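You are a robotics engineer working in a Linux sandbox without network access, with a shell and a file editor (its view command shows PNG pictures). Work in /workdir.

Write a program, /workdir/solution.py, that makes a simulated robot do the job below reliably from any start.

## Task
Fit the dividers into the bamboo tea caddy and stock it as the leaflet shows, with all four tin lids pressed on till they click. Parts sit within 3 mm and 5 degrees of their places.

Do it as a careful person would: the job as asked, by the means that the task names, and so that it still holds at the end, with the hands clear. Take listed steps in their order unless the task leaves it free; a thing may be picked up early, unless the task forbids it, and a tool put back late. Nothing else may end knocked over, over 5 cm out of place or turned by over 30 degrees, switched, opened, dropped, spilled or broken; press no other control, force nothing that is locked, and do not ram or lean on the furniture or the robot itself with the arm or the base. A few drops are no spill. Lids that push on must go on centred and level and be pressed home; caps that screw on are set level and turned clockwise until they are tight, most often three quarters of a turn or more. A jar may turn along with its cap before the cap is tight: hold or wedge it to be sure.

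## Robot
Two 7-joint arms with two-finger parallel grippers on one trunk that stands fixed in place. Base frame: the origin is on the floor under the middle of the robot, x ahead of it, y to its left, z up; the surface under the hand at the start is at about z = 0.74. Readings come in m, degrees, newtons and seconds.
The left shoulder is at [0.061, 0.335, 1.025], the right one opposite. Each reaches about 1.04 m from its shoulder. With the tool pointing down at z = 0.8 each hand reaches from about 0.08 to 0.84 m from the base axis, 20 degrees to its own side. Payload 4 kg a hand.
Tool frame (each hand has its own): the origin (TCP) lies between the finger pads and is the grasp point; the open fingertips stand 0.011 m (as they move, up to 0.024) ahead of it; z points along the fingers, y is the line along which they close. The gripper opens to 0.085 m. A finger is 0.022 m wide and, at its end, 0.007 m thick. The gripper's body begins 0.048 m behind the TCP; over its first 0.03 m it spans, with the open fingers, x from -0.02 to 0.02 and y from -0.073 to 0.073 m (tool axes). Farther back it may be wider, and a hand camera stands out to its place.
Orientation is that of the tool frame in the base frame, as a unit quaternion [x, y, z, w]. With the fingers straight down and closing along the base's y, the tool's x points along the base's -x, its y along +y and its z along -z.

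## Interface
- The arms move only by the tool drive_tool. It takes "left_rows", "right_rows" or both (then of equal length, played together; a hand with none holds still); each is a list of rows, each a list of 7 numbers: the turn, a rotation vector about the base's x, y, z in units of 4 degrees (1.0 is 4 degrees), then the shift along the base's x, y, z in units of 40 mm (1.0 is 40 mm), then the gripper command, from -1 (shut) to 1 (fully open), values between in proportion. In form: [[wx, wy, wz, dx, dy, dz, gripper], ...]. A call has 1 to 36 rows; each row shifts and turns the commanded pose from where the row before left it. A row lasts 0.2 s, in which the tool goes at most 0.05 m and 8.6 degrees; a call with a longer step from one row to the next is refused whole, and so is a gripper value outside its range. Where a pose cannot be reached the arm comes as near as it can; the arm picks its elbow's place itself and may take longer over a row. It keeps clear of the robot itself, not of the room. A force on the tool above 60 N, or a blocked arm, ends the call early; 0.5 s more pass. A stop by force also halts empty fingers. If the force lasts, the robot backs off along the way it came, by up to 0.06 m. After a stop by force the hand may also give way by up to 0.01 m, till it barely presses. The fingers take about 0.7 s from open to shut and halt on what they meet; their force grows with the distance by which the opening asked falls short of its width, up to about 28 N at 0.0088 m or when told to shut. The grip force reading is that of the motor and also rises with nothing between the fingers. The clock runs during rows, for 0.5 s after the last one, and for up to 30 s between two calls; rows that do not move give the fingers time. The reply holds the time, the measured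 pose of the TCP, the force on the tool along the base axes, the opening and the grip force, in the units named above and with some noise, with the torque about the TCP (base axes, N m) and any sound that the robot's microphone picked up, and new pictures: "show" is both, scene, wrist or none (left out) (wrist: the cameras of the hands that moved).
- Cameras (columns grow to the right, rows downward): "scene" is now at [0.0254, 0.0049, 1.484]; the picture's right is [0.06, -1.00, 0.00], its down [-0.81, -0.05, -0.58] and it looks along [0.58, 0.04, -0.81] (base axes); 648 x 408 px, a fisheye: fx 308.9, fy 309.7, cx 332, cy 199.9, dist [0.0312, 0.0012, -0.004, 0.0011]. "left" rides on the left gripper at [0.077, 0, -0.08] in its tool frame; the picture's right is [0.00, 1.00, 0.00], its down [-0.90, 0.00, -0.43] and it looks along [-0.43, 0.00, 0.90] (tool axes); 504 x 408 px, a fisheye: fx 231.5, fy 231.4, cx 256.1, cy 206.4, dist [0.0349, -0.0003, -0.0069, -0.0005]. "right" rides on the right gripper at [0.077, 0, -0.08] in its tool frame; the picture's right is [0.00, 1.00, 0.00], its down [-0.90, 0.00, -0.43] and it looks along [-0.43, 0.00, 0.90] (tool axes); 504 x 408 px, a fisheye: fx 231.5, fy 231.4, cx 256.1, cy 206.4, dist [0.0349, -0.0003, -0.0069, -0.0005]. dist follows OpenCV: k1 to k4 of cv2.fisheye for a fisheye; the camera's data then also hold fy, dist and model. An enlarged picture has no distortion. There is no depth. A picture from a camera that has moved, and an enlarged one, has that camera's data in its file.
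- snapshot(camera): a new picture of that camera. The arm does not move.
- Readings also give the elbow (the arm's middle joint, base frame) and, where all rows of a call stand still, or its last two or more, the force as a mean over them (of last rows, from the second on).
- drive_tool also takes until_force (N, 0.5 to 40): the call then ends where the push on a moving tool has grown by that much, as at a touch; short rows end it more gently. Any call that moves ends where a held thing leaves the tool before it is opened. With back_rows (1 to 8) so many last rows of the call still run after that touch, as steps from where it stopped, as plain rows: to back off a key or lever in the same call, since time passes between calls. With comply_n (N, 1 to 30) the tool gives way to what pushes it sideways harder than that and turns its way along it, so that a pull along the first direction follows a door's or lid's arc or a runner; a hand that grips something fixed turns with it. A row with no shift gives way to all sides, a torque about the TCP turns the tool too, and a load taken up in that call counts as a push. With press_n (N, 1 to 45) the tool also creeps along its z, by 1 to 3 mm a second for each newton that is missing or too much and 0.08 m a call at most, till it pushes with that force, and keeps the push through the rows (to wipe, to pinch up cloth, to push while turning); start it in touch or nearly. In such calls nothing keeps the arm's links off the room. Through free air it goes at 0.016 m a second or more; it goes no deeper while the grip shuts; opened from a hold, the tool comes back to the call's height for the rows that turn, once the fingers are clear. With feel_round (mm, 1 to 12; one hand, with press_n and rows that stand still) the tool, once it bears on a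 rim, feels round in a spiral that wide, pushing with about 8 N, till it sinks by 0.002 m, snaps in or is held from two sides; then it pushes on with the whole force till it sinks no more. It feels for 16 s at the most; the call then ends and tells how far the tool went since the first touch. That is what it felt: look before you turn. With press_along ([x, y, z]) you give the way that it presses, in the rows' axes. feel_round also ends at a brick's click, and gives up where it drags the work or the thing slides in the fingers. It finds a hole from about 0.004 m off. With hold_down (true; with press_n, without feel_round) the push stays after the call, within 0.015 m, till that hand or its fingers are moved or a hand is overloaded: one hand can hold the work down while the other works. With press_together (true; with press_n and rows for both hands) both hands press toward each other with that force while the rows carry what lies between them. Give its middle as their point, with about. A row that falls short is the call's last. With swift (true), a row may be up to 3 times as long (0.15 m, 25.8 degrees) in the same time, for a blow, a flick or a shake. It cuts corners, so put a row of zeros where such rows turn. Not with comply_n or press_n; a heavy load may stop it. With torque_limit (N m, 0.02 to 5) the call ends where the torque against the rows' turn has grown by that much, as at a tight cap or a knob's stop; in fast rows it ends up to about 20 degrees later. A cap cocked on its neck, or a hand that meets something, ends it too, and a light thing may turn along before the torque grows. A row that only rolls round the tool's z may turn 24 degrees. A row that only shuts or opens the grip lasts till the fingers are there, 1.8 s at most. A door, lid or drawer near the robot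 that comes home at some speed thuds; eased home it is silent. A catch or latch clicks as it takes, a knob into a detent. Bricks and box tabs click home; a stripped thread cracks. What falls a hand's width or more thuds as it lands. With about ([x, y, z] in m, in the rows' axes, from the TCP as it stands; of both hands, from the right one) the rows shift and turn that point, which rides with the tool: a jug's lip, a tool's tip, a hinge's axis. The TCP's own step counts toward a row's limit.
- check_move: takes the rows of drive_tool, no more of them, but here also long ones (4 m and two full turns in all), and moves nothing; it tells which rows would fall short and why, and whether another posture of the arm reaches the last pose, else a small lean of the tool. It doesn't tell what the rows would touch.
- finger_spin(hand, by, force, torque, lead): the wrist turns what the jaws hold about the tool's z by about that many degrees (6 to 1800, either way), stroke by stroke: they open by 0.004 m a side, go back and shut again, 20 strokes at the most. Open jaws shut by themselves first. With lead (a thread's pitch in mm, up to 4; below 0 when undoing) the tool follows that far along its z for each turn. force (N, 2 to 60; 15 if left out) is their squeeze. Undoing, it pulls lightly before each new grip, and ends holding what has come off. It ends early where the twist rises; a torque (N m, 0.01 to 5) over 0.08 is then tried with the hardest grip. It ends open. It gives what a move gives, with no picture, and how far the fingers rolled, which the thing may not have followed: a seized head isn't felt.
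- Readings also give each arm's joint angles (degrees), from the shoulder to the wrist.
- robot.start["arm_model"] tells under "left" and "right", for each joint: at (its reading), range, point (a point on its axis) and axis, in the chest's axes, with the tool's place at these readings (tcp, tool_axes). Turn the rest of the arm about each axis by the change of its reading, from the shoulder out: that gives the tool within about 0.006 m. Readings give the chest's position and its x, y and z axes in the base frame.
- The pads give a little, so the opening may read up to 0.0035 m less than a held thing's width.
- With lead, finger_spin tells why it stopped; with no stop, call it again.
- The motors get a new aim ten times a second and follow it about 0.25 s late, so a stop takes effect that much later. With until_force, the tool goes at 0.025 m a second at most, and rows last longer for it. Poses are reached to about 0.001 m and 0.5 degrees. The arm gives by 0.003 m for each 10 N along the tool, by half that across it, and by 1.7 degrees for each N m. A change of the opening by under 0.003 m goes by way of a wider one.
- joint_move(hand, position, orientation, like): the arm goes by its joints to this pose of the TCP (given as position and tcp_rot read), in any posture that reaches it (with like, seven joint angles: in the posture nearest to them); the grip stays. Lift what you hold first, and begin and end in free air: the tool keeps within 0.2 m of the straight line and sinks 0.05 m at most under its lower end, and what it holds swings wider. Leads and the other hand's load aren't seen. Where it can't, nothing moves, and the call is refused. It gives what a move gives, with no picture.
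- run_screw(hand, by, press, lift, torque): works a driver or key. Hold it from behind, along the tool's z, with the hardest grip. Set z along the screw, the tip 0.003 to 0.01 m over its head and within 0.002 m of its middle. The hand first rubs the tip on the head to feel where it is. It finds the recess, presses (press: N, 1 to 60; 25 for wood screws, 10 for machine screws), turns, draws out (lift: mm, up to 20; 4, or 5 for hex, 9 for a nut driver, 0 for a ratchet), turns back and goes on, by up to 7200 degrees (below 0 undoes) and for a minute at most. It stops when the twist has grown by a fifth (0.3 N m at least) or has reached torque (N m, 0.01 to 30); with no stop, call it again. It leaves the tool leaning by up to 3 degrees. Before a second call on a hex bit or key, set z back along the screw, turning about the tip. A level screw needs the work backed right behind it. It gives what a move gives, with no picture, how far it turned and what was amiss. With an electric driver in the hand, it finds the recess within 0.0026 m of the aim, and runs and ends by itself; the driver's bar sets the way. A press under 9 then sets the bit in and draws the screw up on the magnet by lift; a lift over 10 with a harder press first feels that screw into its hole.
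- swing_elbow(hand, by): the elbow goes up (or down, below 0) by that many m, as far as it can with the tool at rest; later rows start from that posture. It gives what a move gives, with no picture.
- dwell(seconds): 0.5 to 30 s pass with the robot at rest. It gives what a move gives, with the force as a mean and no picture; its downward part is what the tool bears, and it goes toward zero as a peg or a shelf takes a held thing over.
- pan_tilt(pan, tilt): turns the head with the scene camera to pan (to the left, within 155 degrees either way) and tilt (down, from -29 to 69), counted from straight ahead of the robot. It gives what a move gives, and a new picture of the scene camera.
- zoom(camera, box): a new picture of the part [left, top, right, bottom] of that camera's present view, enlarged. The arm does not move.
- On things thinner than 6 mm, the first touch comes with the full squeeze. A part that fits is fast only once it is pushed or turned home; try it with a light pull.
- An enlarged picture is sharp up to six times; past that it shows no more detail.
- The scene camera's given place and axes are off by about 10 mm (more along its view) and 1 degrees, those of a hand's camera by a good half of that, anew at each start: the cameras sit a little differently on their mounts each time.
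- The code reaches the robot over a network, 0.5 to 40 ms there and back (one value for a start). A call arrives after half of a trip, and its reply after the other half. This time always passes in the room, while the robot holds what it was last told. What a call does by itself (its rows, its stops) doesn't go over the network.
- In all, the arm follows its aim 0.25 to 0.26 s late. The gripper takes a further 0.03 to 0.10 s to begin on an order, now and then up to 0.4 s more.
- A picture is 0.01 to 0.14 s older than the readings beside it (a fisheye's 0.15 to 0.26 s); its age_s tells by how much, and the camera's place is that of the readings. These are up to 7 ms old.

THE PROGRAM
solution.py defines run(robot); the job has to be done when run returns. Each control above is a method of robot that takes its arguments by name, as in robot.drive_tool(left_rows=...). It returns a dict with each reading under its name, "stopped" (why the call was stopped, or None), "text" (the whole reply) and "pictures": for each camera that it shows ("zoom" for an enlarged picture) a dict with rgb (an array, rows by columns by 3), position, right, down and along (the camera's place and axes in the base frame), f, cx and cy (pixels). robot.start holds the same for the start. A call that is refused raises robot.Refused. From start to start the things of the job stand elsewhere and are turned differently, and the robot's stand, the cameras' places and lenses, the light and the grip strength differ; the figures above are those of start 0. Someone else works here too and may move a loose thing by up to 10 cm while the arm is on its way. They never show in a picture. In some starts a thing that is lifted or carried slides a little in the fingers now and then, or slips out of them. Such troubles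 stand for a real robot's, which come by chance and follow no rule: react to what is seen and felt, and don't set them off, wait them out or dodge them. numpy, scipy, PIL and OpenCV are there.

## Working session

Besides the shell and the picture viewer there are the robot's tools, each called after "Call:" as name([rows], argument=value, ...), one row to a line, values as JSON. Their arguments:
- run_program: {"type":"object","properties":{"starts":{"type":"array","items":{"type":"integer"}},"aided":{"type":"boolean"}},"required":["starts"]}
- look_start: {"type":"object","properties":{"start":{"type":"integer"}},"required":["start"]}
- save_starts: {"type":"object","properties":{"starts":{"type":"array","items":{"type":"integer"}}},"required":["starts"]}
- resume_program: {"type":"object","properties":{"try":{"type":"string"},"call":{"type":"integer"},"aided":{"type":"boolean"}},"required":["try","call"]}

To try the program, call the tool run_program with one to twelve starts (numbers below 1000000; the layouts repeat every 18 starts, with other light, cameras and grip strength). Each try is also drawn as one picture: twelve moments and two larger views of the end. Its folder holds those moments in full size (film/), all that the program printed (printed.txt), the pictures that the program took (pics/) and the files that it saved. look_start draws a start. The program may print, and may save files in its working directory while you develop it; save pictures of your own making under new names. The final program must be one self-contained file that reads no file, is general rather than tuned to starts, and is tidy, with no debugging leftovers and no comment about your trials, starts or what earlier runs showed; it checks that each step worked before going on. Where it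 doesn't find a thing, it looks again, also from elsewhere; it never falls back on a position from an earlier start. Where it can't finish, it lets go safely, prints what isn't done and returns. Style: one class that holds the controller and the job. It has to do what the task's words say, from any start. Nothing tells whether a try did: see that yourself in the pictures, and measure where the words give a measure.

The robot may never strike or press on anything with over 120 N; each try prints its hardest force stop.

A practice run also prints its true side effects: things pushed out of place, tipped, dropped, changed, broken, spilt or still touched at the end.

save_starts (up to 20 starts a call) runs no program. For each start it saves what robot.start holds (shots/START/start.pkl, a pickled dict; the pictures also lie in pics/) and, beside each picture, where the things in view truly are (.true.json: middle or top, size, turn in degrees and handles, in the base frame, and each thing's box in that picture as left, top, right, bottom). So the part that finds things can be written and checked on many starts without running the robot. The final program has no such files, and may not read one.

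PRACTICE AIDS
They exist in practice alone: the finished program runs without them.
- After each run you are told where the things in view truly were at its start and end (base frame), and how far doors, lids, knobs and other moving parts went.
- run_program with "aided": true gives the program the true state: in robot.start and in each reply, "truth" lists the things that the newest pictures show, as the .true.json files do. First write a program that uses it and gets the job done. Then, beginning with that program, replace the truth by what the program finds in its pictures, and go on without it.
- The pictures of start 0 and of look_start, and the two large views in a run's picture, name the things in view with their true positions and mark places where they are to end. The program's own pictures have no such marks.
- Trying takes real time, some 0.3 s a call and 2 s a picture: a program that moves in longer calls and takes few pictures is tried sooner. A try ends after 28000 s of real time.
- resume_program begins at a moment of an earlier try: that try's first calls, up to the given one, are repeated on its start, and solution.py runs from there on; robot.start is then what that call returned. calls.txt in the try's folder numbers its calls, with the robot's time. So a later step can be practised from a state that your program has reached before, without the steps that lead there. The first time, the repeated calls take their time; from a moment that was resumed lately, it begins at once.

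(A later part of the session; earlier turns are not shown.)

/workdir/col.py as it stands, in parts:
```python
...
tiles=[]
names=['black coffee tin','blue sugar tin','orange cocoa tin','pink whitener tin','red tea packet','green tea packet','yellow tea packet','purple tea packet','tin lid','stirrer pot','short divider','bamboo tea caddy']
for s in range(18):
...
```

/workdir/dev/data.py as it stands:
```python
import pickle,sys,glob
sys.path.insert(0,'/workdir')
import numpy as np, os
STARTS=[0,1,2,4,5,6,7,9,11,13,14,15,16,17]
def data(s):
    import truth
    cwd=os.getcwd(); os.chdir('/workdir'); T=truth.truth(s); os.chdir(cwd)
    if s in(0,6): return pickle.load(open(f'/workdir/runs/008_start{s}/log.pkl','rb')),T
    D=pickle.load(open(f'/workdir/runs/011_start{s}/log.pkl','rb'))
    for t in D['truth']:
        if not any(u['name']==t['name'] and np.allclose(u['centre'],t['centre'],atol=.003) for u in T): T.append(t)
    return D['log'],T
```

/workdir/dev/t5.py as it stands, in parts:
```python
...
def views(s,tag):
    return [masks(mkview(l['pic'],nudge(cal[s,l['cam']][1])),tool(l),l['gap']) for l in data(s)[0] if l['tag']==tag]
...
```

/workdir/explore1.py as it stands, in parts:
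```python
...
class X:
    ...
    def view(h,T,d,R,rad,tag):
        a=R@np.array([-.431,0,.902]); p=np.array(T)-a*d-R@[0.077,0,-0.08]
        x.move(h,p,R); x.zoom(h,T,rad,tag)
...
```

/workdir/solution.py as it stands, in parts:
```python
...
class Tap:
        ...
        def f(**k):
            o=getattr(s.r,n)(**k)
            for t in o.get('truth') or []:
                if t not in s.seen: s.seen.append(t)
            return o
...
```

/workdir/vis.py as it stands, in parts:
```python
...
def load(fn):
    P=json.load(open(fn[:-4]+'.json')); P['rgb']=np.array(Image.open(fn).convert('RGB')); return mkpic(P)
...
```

```bash
cd /workdir
cat > main.py <<'EOF'
"""Fits the dividers into the bamboo tea caddy and stocks it as the leaflet shows.

Lengths are in metres and angles in degrees. A thing's frame lies in the middle of its
underside. A hand's frame lies at the TCP, with x toward its camera and z toward the wrist.
A station is a pose of the hand, written as [x, y, z, heading, lean].
"""
from types import SimpleNamespace as NS

import cv2
import numpy as np
from scipy.ndimage import gaussian_filter1d
from scipy.optimize import least_squares
from scipy.spatial.transform import Rotation

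EX, EY, UP = np.eye(3)


# ---------------------------------------------------------------- frames

def frame(position=(0, 0, 0), yaw=0., pitch=0.):
    cy, sy, cp, sp = np.cos(np.radians(yaw)), np.sin(np.radians(yaw)), np.cos(np.radians(pitch)), np.sin(np.radians(pitch))
    x, y, z = position
    return np.array([[cy * cp, -sy, cy * sp, x], [sy * cp, cy, sy * sp, y], [-sp, 0, cp, z], [0, 0, 0, 1]])


def nudge(step):
    """The frame for a small step: three shifts in millimetres, then a rotation vector."""
    F = frame(np.asarray(step[:3]) / 1000)
    F[:3, :3] = Rotation.from_rotvec(step[3:], degrees=True).as_matrix()
    return F


def inverse(F):
    return np.linalg.inv(F)


def apply(F, points):
    return np.asarray(points) @ F[:3, :3].T + F[:3, 3]


def yaw_of(F):
    return np.degrees(np.arctan2(F[1, 0], F[0, 0]))


def tilt_of(F):
    return np.degrees(np.arccos(min(F[2, 2], 1)))


def wrap(angle, period=360):
    return (angle + period / 2) % period - period / 2


def hand_frame(station):
    return frame(station[:3], station[3], -station[4])


# ---------------------------------------------------------------- shapes
# A wire is an array of edge points, each with its place, its direction and two face normals.
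# A point shows as an edge where exactly one of its two faces is turned toward the camera.

def edges(points, along, face=UP, other=-UP):
    return np.stack(np.broadcast_arrays(points, along, face, other), 1).astype(float)


def line(a, b, face=UP, other=-UP, step=.003):
    a, b = np.array(a, float), np.array(b, float)
    length = np.linalg.norm(b - a)
    n = max(1, round(length / step))
    return edges(a + np.outer((np.arange(n) + .5) / n, b - a), (b - a) / length, face, other)


def rectangle(hx, hy, z, foot=False, step=.003):
    corners = np.array([[hx, -hy, z], [hx, hy, z], [-hx, hy, z], [-hx, -hy, z]])
    return np.vstack([line(a, b, *((out, 0 * UP) if foot else (UP, -UP)), step)
                      for a, b, out in zip(corners, np.roll(corners, -1, 0), (EX, EY, -EX, -EY))])


def circle(r, z, foot=False, x=0., n=60):
    angle = np.arange(n) * 2 * np.pi / n
    out = np.c_[np.cos(angle), np.sin(angle), np.zeros(n)]
    return edges(out * r + [x, 0, z], np.cross(UP, out), *((out, 0 * UP) if foot else (UP, -UP)))


def patch(inner, outer, z):
    return np.vstack([circle(r, z, n=16) for r in np.linspace(inner, outer, 3)])


def posts(hx, hy, top, step):
    return np.vstack([line([a * hx, b * hy, 0], [a * hx, b * hy, top], a * EX, b * EY, step) for a in (1, -1) for b in (1, -1)])


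def flanks(r, bottom, top, step=.005):
    out = circle(1, 0, n=72)[:, 0]
    return np.vstack([line(r * (a + b) / 2 + bottom * UP, r * (a + b) / 2 + top * UP, a, b, step)
                      for a, b in zip(out, np.roll(out, 1, 0))])


def block(x, y, z, radius=0.):
    """A solid from its three spans; the radius rounds its upright edges."""
    lo, hi = np.sort([x, y, z]).T
    return NS(middle=(lo + hi) / 2, half=(hi - lo) / 2, radius=radius)


def drum(r, bottom, top, x=0.):
    return block((x - r, x + r), (-r, r), (bottom, top), r)


def skin(solid, step):
    """Points all over the surface of a solid."""
    axes = [np.linspace(-h, h, int(np.ceil(2 * h / step)) + 1) for h in solid.half]
    points = np.stack(np.meshgrid(*axes), -1).reshape(-1, 3)
    points = points[np.isclose(abs(points), solid.half).any(1)]
    if solid.radius:
        points[:, :2] *= solid.radius / np.maximum(np.linalg.norm(points[:, :2], axis=1, keepdims=True), solid.radius)
    return points + solid.middle


def distance(points, F, solid):
    """How far each point lies outside a solid of a thing at F."""
    q = abs(apply(inverse(F), points) - solid.middle) - solid.half + [solid.radius, solid.radius, 0]
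    side = np.hypot(*np.maximum(q[:, :2], 0).T) + np.minimum(q[:, :2].max(1), 0) - solid.radius
    return np.hypot(np.maximum(side, 0), np.maximum(q[:, 2], 0)) + np.minimum(np.maximum(side, q[:, 2]), 0)


# ---------------------------------------------------------------- the robot

SHOULDER = {'left': np.array([.06, .33, 1.025]), 'right': np.array([.06, -.33, 1.025])}
UPPER_ARM, FOREARM, HAND = .4208, .3143, .3095
REACH = .722                 # shoulder to wrist, a little short of the straight arm
OPEN = .085
TOOL = np.diag([1., -1., -1., 1.])
HAND_BODY = [block((-.02, .02), (-.073, .073), (.05, .095)), drum(.0375, .09, .13), drum(.048, .13, .31),
             block((-.056, -.03), (-.018, .018), (.078, .125)), block((.03, .098), (-.018, .018), (.076, .12)),
             block((0, .08), (-.045, .045), (.13, .17))]


def fingertip(gap):
    """How far the fingertips stand ahead of the TCP."""
    return np.sqrt(.0575 ** 2 - (gap / 2 - .0057) ** 2) - .033


def fingers(gap):
    tip, inner = -fingertip(gap), gap / 2
    return [block((-x, x), (side * y0, side * y1), (z0, z1)) for side in (1, -1) for x, y0, y1, z0, z1 in (
        (.011, inner, inner + .008, tip, tip + .04), (.011, inner, inner + .014, tip + .006, tip + .045),
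        (.018, inner, inner + .033, tip + .042, tip + .065), (.02, 0, inner + .033, .048, .09))]


# ---------------------------------------------------------------- the things
# A colour is (hue, hue tolerance, least and most saturation, least and most brightness).
# A cue is (wire, colour, sign): a level wire that lies on an edge (no colour), on that colour, or off it.

TABLE = .74
RIM, FLOOR, PITCH, RING = .044, .008, .069, .174
BROWN, WALNUT, POWDER = (23, 12, .25, .7, .2, .68), (20, 14, .28, 1, 0, .62), (15, 14, .2, .65, .1, .5)
WHITE, STEEL, STICKS = (0, 180, 0, .18, .72, 1), (0, 180, 0, .16, .3, 1), (40, 8, .27, .7, .1, .9)


def cue(wire, colour=None, sign=1):
    return NS(wire=wire, colour=colour, sign=sign)


def tin(body, powder):
    rim = np.vstack([circle(.0285, .062), circle(.0255, .062)])
    return NS(family='tin', turn=0, height=.062, width=.057, depth=.015, squeeze=.01, offsets=[0], solids=[drum(.0285, 0, .062)],
              cues=[cue(rim), cue(circle(.027, .062), body), cue(patch(.004, .014, .052), powder)],
              wire=np.vstack([rim, circle(.0285, 0, True), flanks(.0285, 0, .062)]))


def packet(colour):
    top = rectangle(.028, .028, .115)
    return NS(family='packet', turn=90, height=.115, width=.056, depth=.028, squeeze=.007, offsets=[0],
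              solids=[block((-.028, .028), (-.028, .028), (0, .115))], cues=[cue(top), cue(patch(.008, .024, .115), colour)],
              wire=np.vstack([top, rectangle(.028, .028, 0, True), posts(.028, .028, .115, .005)]))


def divider(half, offsets, slots):
    top = rectangle(half, .0025, .044)
    cues = [cue(top), cue(line([-half, 0, .044], [half, 0, .044]), BROWN), cue(line([-half, 0, .02], [half, 0, .02]), WALNUT)]
    for side in (1, -1):
        cues += [cue(line([side * (half + a), 0, .044], [side * (half + a + .012), 0, .044]), WALNUT, sign) for a, sign in ((-.014, 1), (.004, -1))]
    ends = [line([x, -.002, .044], [x, .002, .044], step=.0004) for x in (half, -half, *slots)]
    return NS(family='divider', turn=180, height=.044, width=.005, depth=.022, squeeze=.01, offsets=offsets, cues=cues,
              solids=[block((-half, half), (-.0025, .0025), (0, .044))], wire=np.vstack([top, posts(half, .0025, .044, .002), *ends]))


def lid():
    return NS(family='lid', turn=0, height=.023, width=.018, depth=.0145, squeeze=.01, offsets=[0],
              solids=[drum(.0285, 0, .0055), drum(.009, .0055, .023)],
              cues=[cue(circle(.0285, .0055)), cue(circle(.009, .018)), cue(patch(.002, .006, .018), BROWN), cue(patch(.018, .025, .0055), STEEL)],
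              wire=np.vstack([circle(.0285, .0055), flanks(.009, .008, .02, .002)]))


def pot():
    return NS(family='pot', turn=0, height=.098, width=.04, depth=.056, squeeze=.01, offsets=[0],
              solids=[drum(.02, 0, .06), drum(.013, .06, .098)],
              cues=[cue(circle(.0115, .097)), cue(circle(.0195, .06)), cue(patch(.003, .011, .097), STICKS), cue(patch(.002, .009, .08), STICKS),
                    cue(circle(.0165, .06), (0, 180, 0, 1, 0, .45))],
              wire=np.vstack([circle(.0195, .06), circle(.0115, .097, n=30), circle(.02, 0, True), flanks(.02, 0, .06)]))


def caddy():
    rim = np.vstack([rectangle(.1455, .0765, RIM, step=.004), rectangle(.1355, .0665, RIM, step=.004)])
    walls = [block((s * .1355, s * .1455), (-.0765, .0765), (0, RIM)) for s in (1, -1)]
    walls += [block((-.1455, .1455), (s * .0665, s * .0765), (0, RIM)) for s in (1, -1)]
    bamboo = np.vstack([rectangle(.14, .071, RIM), rectangle(.1, .03, RIM)])
    return NS(family='caddy', turn=180, wire=rim, cues=[cue(rim), cue(bamboo, (33, 8, .4, .8, .4, 1))],
              ring=np.vstack([circle(.021, .023, x=RING), circle(.0257, .026, x=RING)]),
              solids=[*walls, block((-.1355, .1355), (-.0665, .0665), (0, FLOOR)), drum(.026, 0, .026, RING)])


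def leaflet():
    def across(t):
        return line([.147 * t, -.2125, .005 + .265 * t], [.147 * t, .2125, .005 + .265 * t], step=.006)
    sides = [line([0, y, .005], [.147, y, .27], step=.006) for y in (-.2125, .2125)]
    return NS(family='leaflet', turn=360, wire=np.vstack([across(0), across(1), *sides]),
              cues=[cue(across(0)), cue(across(1))] + [cue(across(t), WHITE) for t in (.3, .6, .95)],
              solids=[block((.147 * k / 8, .16), (-.215, .215), (.27 * k / 8, .27 * (k + 1) / 8)) for k in range(8)])


KINDS = {
    'caddy': caddy(), 'leaflet': leaflet(),
    'red packet': packet((0, 10, .55, 1, .4, 1)), 'green packet': packet((128, 22, .45, 1, .25, 1)),
    'yellow packet': packet((52, 12, .55, 1, .6, 1)), 'purple packet': packet((275, 22, .4, 1, .3, 1)),
    'black tin': tin((0, 180, 0, .4, 0, .3), POWDER), 'blue tin': tin((218, 16, .22, 1, .2, 1), (0, 180, 0, .2, .65, 1)),
    'orange tin': tin((21, 8, .5, 1, .4, 1), POWDER), 'pink tin': tin((-8, 18, .17, .6, .5, 1), (45, 40, 0, .33, .65, 1)),
    'lid': lid(), 'stirrer pot': pot(),
    'long divider': divider(.139, [0], [x + d for x in (-PITCH, 0, PITCH) for d in (-.005, .005)]),
    'short divider': divider(.07, [.024, -.024], []),
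}

# The leaflet's steps in their order: what goes where in the caddy's frame, whose x points at the ring.
CELLS = PITCH * np.array([-1.5, -.5, .5, 1.5])
STEPS = [('long divider', frame([0, 0, FLOOR])),
         *[('short divider', frame([x, 0, FLOOR], 90)) for x in (-PITCH, 0, PITCH)],
         *[(f'{c} tin', frame([x, -PITCH / 2, FLOOR])) for c, x in zip(('black', 'blue', 'orange', 'pink'), CELLS)],
         *[('lid', frame([x, -PITCH / 2, FLOOR + .059])) for x in CELLS],
         *[(f'{c} packet', frame([x, PITCH / 2, FLOOR])) for c, x in zip(('red', 'green', 'yellow', 'purple'), CELLS)],
         ('stirrer pot', frame([RING, 0, FLOOR]))]


# ---------------------------------------------------------------- pictures

def project(view, points, camera=None):
    F = view.F if camera is None else camera
    v = (points - F[:3, 3]) @ F[:3, :3]
    if view.dist is None:
        return v[..., :2] / np.maximum(v[..., 2:], 1e-3) * view.f + view.c
    r = np.hypot(v[..., 0], v[..., 1]) + 1e-12
    angle = np.arctan2(r, v[..., 2])
    bent = angle * np.polyval([*view.dist[::-1], 1], np.minimum(angle ** 2, 2))
    return v[..., :2] * (bent / r)[..., None] * view.f + view.c


def sample(image, pixels):
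    grid = pixels.reshape(len(pixels), -1, 2).astype(np.float32)
    return cv2.remap(image, grid, None, cv2.INTER_LINEAR, borderMode=cv2.BORDER_REPLICATE).reshape(*pixels.shape[:-1], -1)


def visible(view, points, solids, margin):
    """Which points lie in the picture, hidden neither by the fingers nor by the solids."""
    pixels = project(view, points)
    seen = (pixels > 5).all(1) & (pixels < np.array(view.rgb.shape[1::-1]) - 6).all(1)
    if view.dist is not None:
        seen &= np.hypot(*(pixels - view.c).T) < 1.06 * view.f[0]
    for F, solid in view.fingers + solids:
        into = inverse(F)
        eye = apply(into, view.F[:3, 3])
        ray = apply(into, points[seen]) - eye + 1e-9
        a, b = ((solid.middle + s * (solid.half + margin) - eye) / ray for s in (1, -1))
        enter, leave = np.minimum(a, b).max(1), np.maximum(a, b).min(1)
        seen[seen] = (enter > leave) | (enter > 1) | (leave < 0)
    return seen


def trace(view, wire, F, spread, solids):
    """Where a wire's edges should show in a view, and how each of the six small steps shifts them."""
    points = apply(F, wire[:, 0])
    along, face, other = (wire[:, 1:] @ F[:3, :3].T).swapaxes(0, 1)
    eye = view.F[:3, 3] - points
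    keep = ((face * eye).sum(1) > 0) != ((other * eye).sum(1) > 0)
    keep[keep] = visible(view, points[keep], solids, .002)
    if keep.sum() < 8:
        return None
    local, pixels = wire[keep, 0], project(view, points[keep])
    tangent = project(view, points[keep] + along[keep] * 1e-4) - pixels
    tangent /= np.linalg.norm(tangent, axis=1, keepdims=True) + 1e-12
    normal = tangent[:, ::-1] * [1, -1]
    shifts = [((project(view, apply(F @ nudge(step), local)) - pixels) * normal).sum(1) * 100 for step in np.diag(spread) / 100]
    return NS(view=view, local=local, pixels=pixels, tangent=tangent, normal=normal, shifts=np.stack(shifts, 1))


def contrast(track, reach):
    """The strength of an edge across each traced point, at every half pixel out to the reach."""
    across = np.arange(-2 * reach - 2, 2 * reach + 3)[:, None, None] / 2
    beside = np.array([[-1.5], [0], [1.5]])
    pixels = track.pixels[:, None, None] + across * track.normal[:, None, None] + beside * track.tangent[:, None, None]
    colours = sample(track.view.rgb, pixels).mean(2)
    return np.linalg.norm(colours[:, 4:] - colours[:, :-4], axis=2)


def nearest_edges(strength, guess):
    """For each point, the offset in pixels of the edge nearest to the guess, and its weight."""
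    offsets = (np.arange(strength.shape[1]) - strength.shape[1] // 2) / 2
    inner = strength[:, 1:-1]
    peak = (inner >= strength[:, 2:]) & (inner > strength[:, :-2])
    i = (peak * inner * np.exp(-((offsets[1:-1] - guess[:, None]) / 2.1) ** 2)).argmax(1)
    k = np.arange(len(strength))
    a, b, c = strength[k, i], strength[k, i + 1], strength[k, i + 2]
    found = offsets[i + 1] + np.clip((a - c) / np.minimum(a - 2 * b + c, -1e-6) / 4, -.5, .5)
    return found, peak[k, i] * b ** 2 / (b ** 2 + 150) / (1 + ((found - guess) / .6) ** 2)


def best_step(strength, shifts, reach):
    """A coarse-to-fine random search for the step that lays most points on edges."""
    random = np.random.default_rng(0)
    every = len(strength) // 400 + 1
    gain, shifts = strength[::every] / (strength[::every] + 20), shifts[::every]
    pool = np.zeros((1, 6))
    for scale, count in ((1.2, 4000), (.5, 2000), (.25, 1500), (.12, 1000), (.06, 600), (.03, 600)):
        blurred = gaussian_filter1d(gain, np.clip(scale * reach / 4, .5, 4), axis=1)
        pool = np.vstack([pool, random.choice(pool, count) + scale * random.normal(size=(count, 6)) * shifts.any(0)])
        index = np.clip(2 * (pool @ shifts.T + reach) + .5, 0, 4 * reach).astype(int)
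        score = blurred[np.arange(len(gain)), index].mean(1) - .002 * (pool ** 2).sum(1)
        pool = pool[np.argsort(-score)[:25]]
    return pool[0]


def fit(wire, F, views, spread, solids=()):
    """Lays a wire on the edges in the views. The spread is how far off F may be, as a step of nudge."""
    spread, total = np.array(spread, float), np.zeros(6)
    for stage in range(3):
        tracks = [t for t in (trace(v, wire, F, spread, list(solids)) for v in views) if t]
        if not tracks:
            return NS(F=F, quality=0., count=0, tracks=[])
        shifts = np.vstack([t.shifts for t in tracks])
        reach = 5 if stage else int(np.clip(3 * np.linalg.norm(shifts, axis=1).max(), 5, 70))
        strength = np.vstack([contrast(t, reach) for t in tracks])
        step = np.zeros(6) if stage else best_step(strength, shifts, reach)
        for _ in range(4):
            found, weight = nearest_edges(strength, shifts @ step)
            step = np.linalg.solve(shifts.T @ (shifts * weight[:, None]) + np.eye(6), shifts.T @ (weight * found) - total)
        total += step
        F = F @ nudge(step * spread)
    cuts = np.cumsum([len(t.local) for t in tracks])[:-1]
    for t, offset, w in zip(tracks, np.split(found, cuts), np.split(weight, cuts)):
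        t.found, t.weight = t.pixels + offset[:, None] * t.normal, w
    return NS(F=F, quality=weight.mean(), count=len(weight), tracks=tracks)


def likeness(hsv, colour):
    hue, tolerance, s0, s1, v0, v1 = colour
    h, s, v = np.moveaxis(hsv, -1, 0)
    off = np.maximum.reduce([(abs(wrap(h - hue)) - tolerance) / 8, (s0 - s) / .1, (s - s1) / .1, (v0 - v) / .1, (v - v1) / .1])
    return np.clip(1 - off, 0, 1)


def level_grid(area, z, cell):
    y, x = np.mgrid[area[1]:area[3]:cell, area[0]:area[2]:cell]
    return np.dstack([x, y, np.full_like(x, z)])


def from_above(view, grid, solids):
    """A view redrawn on a level grid: each cell's weight, its colour, and its edge as a doubled angle."""
    coarse = grid[1::3, 1::3]
    eye = view.F[:3, 3] - coarse
    weight = np.clip(eye[..., 2] / np.linalg.norm(eye, axis=2) - .3, 0, 1) ** 3
    weight[weight > 0] *= visible(view, coarse[weight > 0], solids, .006)
    rgb = sample(view.rgb, project(view, grid))
    gx, gy = cv2.Scharr(rgb, -1, 1, 0) / 16, cv2.Scharr(rgb, -1, 0, 1) / 16
    edge = np.dstack([(gx * gx - gy * gy).sum(2), 2 * (gx * gy).sum(2)])
    return NS(weight=cv2.resize(weight.astype(np.float32), grid.shape[1::-1])[..., None], hsv=cv2.cvtColor(rgb / 255, cv2.COLOR_RGB2HSV),
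              edge=edge / (np.linalg.norm(edge, axis=2, keepdims=True) + 600))


def search(kind, views, area, z, solids=(), cell=.002, yaws=None):
    """The likeliest upright place of a kind of thing in an area. What no view shows scores one half."""
    drawn, maps = {}, []
    for c in kind.cues:
        height = c.wire[0, 0, 2]
        if height not in drawn:
            drawn[height] = [from_above(v, level_grid(area, z + height, cell), list(solids)) for v in views]
        total = sum(d.weight for d in drawn[height]) + 1e-4
        if c.colour:
            maps.append(.5 + c.sign * sum(d.weight * (likeness(d.hsv, c.colour)[..., None] - .5) for d in drawn[height]) / total)
        else:
            maps.append(np.dstack([.5e-4 / total, sum(d.weight * d.edge for d in drawn[height]) / total]))
    size = max(np.hypot(*c.wire[:, 0, :2].T).max() for c in kind.cues)
    r = int(size / cell) + 2
    best = NS(score=-1.)
    for yaw in np.arange(0, max(kind.turn, 1), np.degrees(1.5 * cell / size)) if yaws is None else yaws:
        score = 1.
        for c, layers in zip(kind.cues, maps):
            at = np.round(apply(frame(yaw=yaw), c.wire[:, 0]) / cell).astype(int) + r
            tx, ty, _ = apply(frame(yaw=yaw), c.wire[:, 1]).T
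            match = 0.
            for layer, value in zip(cv2.split(layers), (1., ty * ty - tx * tx, -2 * tx * ty)):
                kernel = np.zeros((2 * r + 1, 2 * r + 1), np.float32)
                np.add.at(kernel, (at[:, 1], at[:, 0]), value / len(at))
                match = match + cv2.filter2D(layer, -1, kernel, borderType=cv2.BORDER_CONSTANT)
            score = score * np.maximum(match, 0)
        i, j = np.unravel_index(score.argmax(), score.shape)
        if score[i, j] ** (1 / len(maps)) > best.score:
            best = NS(score=score[i, j] ** (1 / len(maps)), F=frame([area[0] + j * cell, area[1] + i * cell, z], yaw))
    return best


def around(F, radius):
    x, y = F[:2, 3]
    return x - radius, y - radius, x + radius, y + radius

#CLASS
EOF
```

```text
(no output)
```

```bash
cd /workdir && wc -l main.py && tail -5 main.py && python3 -c "import main; print(len(main.STEPS))" && python3 - <<'EOF'
import pickle
s=pickle.load(open('shots/0/start.pkl','rb'))
print(list(s.keys()))
for j in s['arm_model']['left'].get('joints',s['arm_model']['left']) if isinstance(s['arm_model']['left'],dict) else s['arm_model']['left']: print(j)
print(s['text'][:1500] if 'text' in s else '')
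EOF
```

```text
412 main.py
def around(F, radius):
    x, y = F[:2, 3]
    return x - radius, y - radius, x + radius, y + radius

#CLASS
17
['stopped', 'text', 'time_s', 'left_position', 'left_tcp_rot', 'left_force', 'left_moment', 'left_finger_gap', 'left_gripper_force', 'left_joint angles', 'left_elbow', 'right_position', 'right_tcp_rot', 'right_force', 'right_moment', 'right_finger_gap', 'right_gripper_force', 'right_joint angles', 'right_elbow', 'chest position', 'chest axes', 'head pan, tilt', 'pictures', 'arm_model']
at
range
point
axis
slides
tcp
tool_axes
time_s: 0.0
left_position: [0.4289, 0.4166, 1.0634]
left_tcp_rot: [0.0, 1.0, 0.0, 0.0]
left_force: [-0.2, 0.8, -0.4]
left_moment: [-0.02, 0.04, 0.04]
left_finger_gap: 0.085
left_gripper_force: 0.0
left_joint angles: [12.1, 10.1, 30.9, 93.2, -5.3, 78.1, -160.5]
left_elbow: [0.1401, 0.318, 1.4387]
right_position: [0.3758, -0.0182, 1.0252]
right_tcp_rot: [0.0, 1.0, 0.0, 0.0]
right_force: [-0.6, 0.4, 0.2]
right_moment: [0.02, -0.02, 0.0]
right_finger_gap: 0.0853
right_gripper_force: 0.0
right_joint angles: [42.2, 19.7, -3.2, 86.2, 1.1, 74.1, 134.5]
right_elbow: [0.1699, -0.2393, 1.4209]
chest position: [0.0, 0.0, 1.0247]
chest axes: [[1.0, 0.0004, 0.0], [-0.0004, 1.0, 0.0], [0.0, 0.0, 1.0]]
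head pan, tilt: [3.4, 54.3]
```

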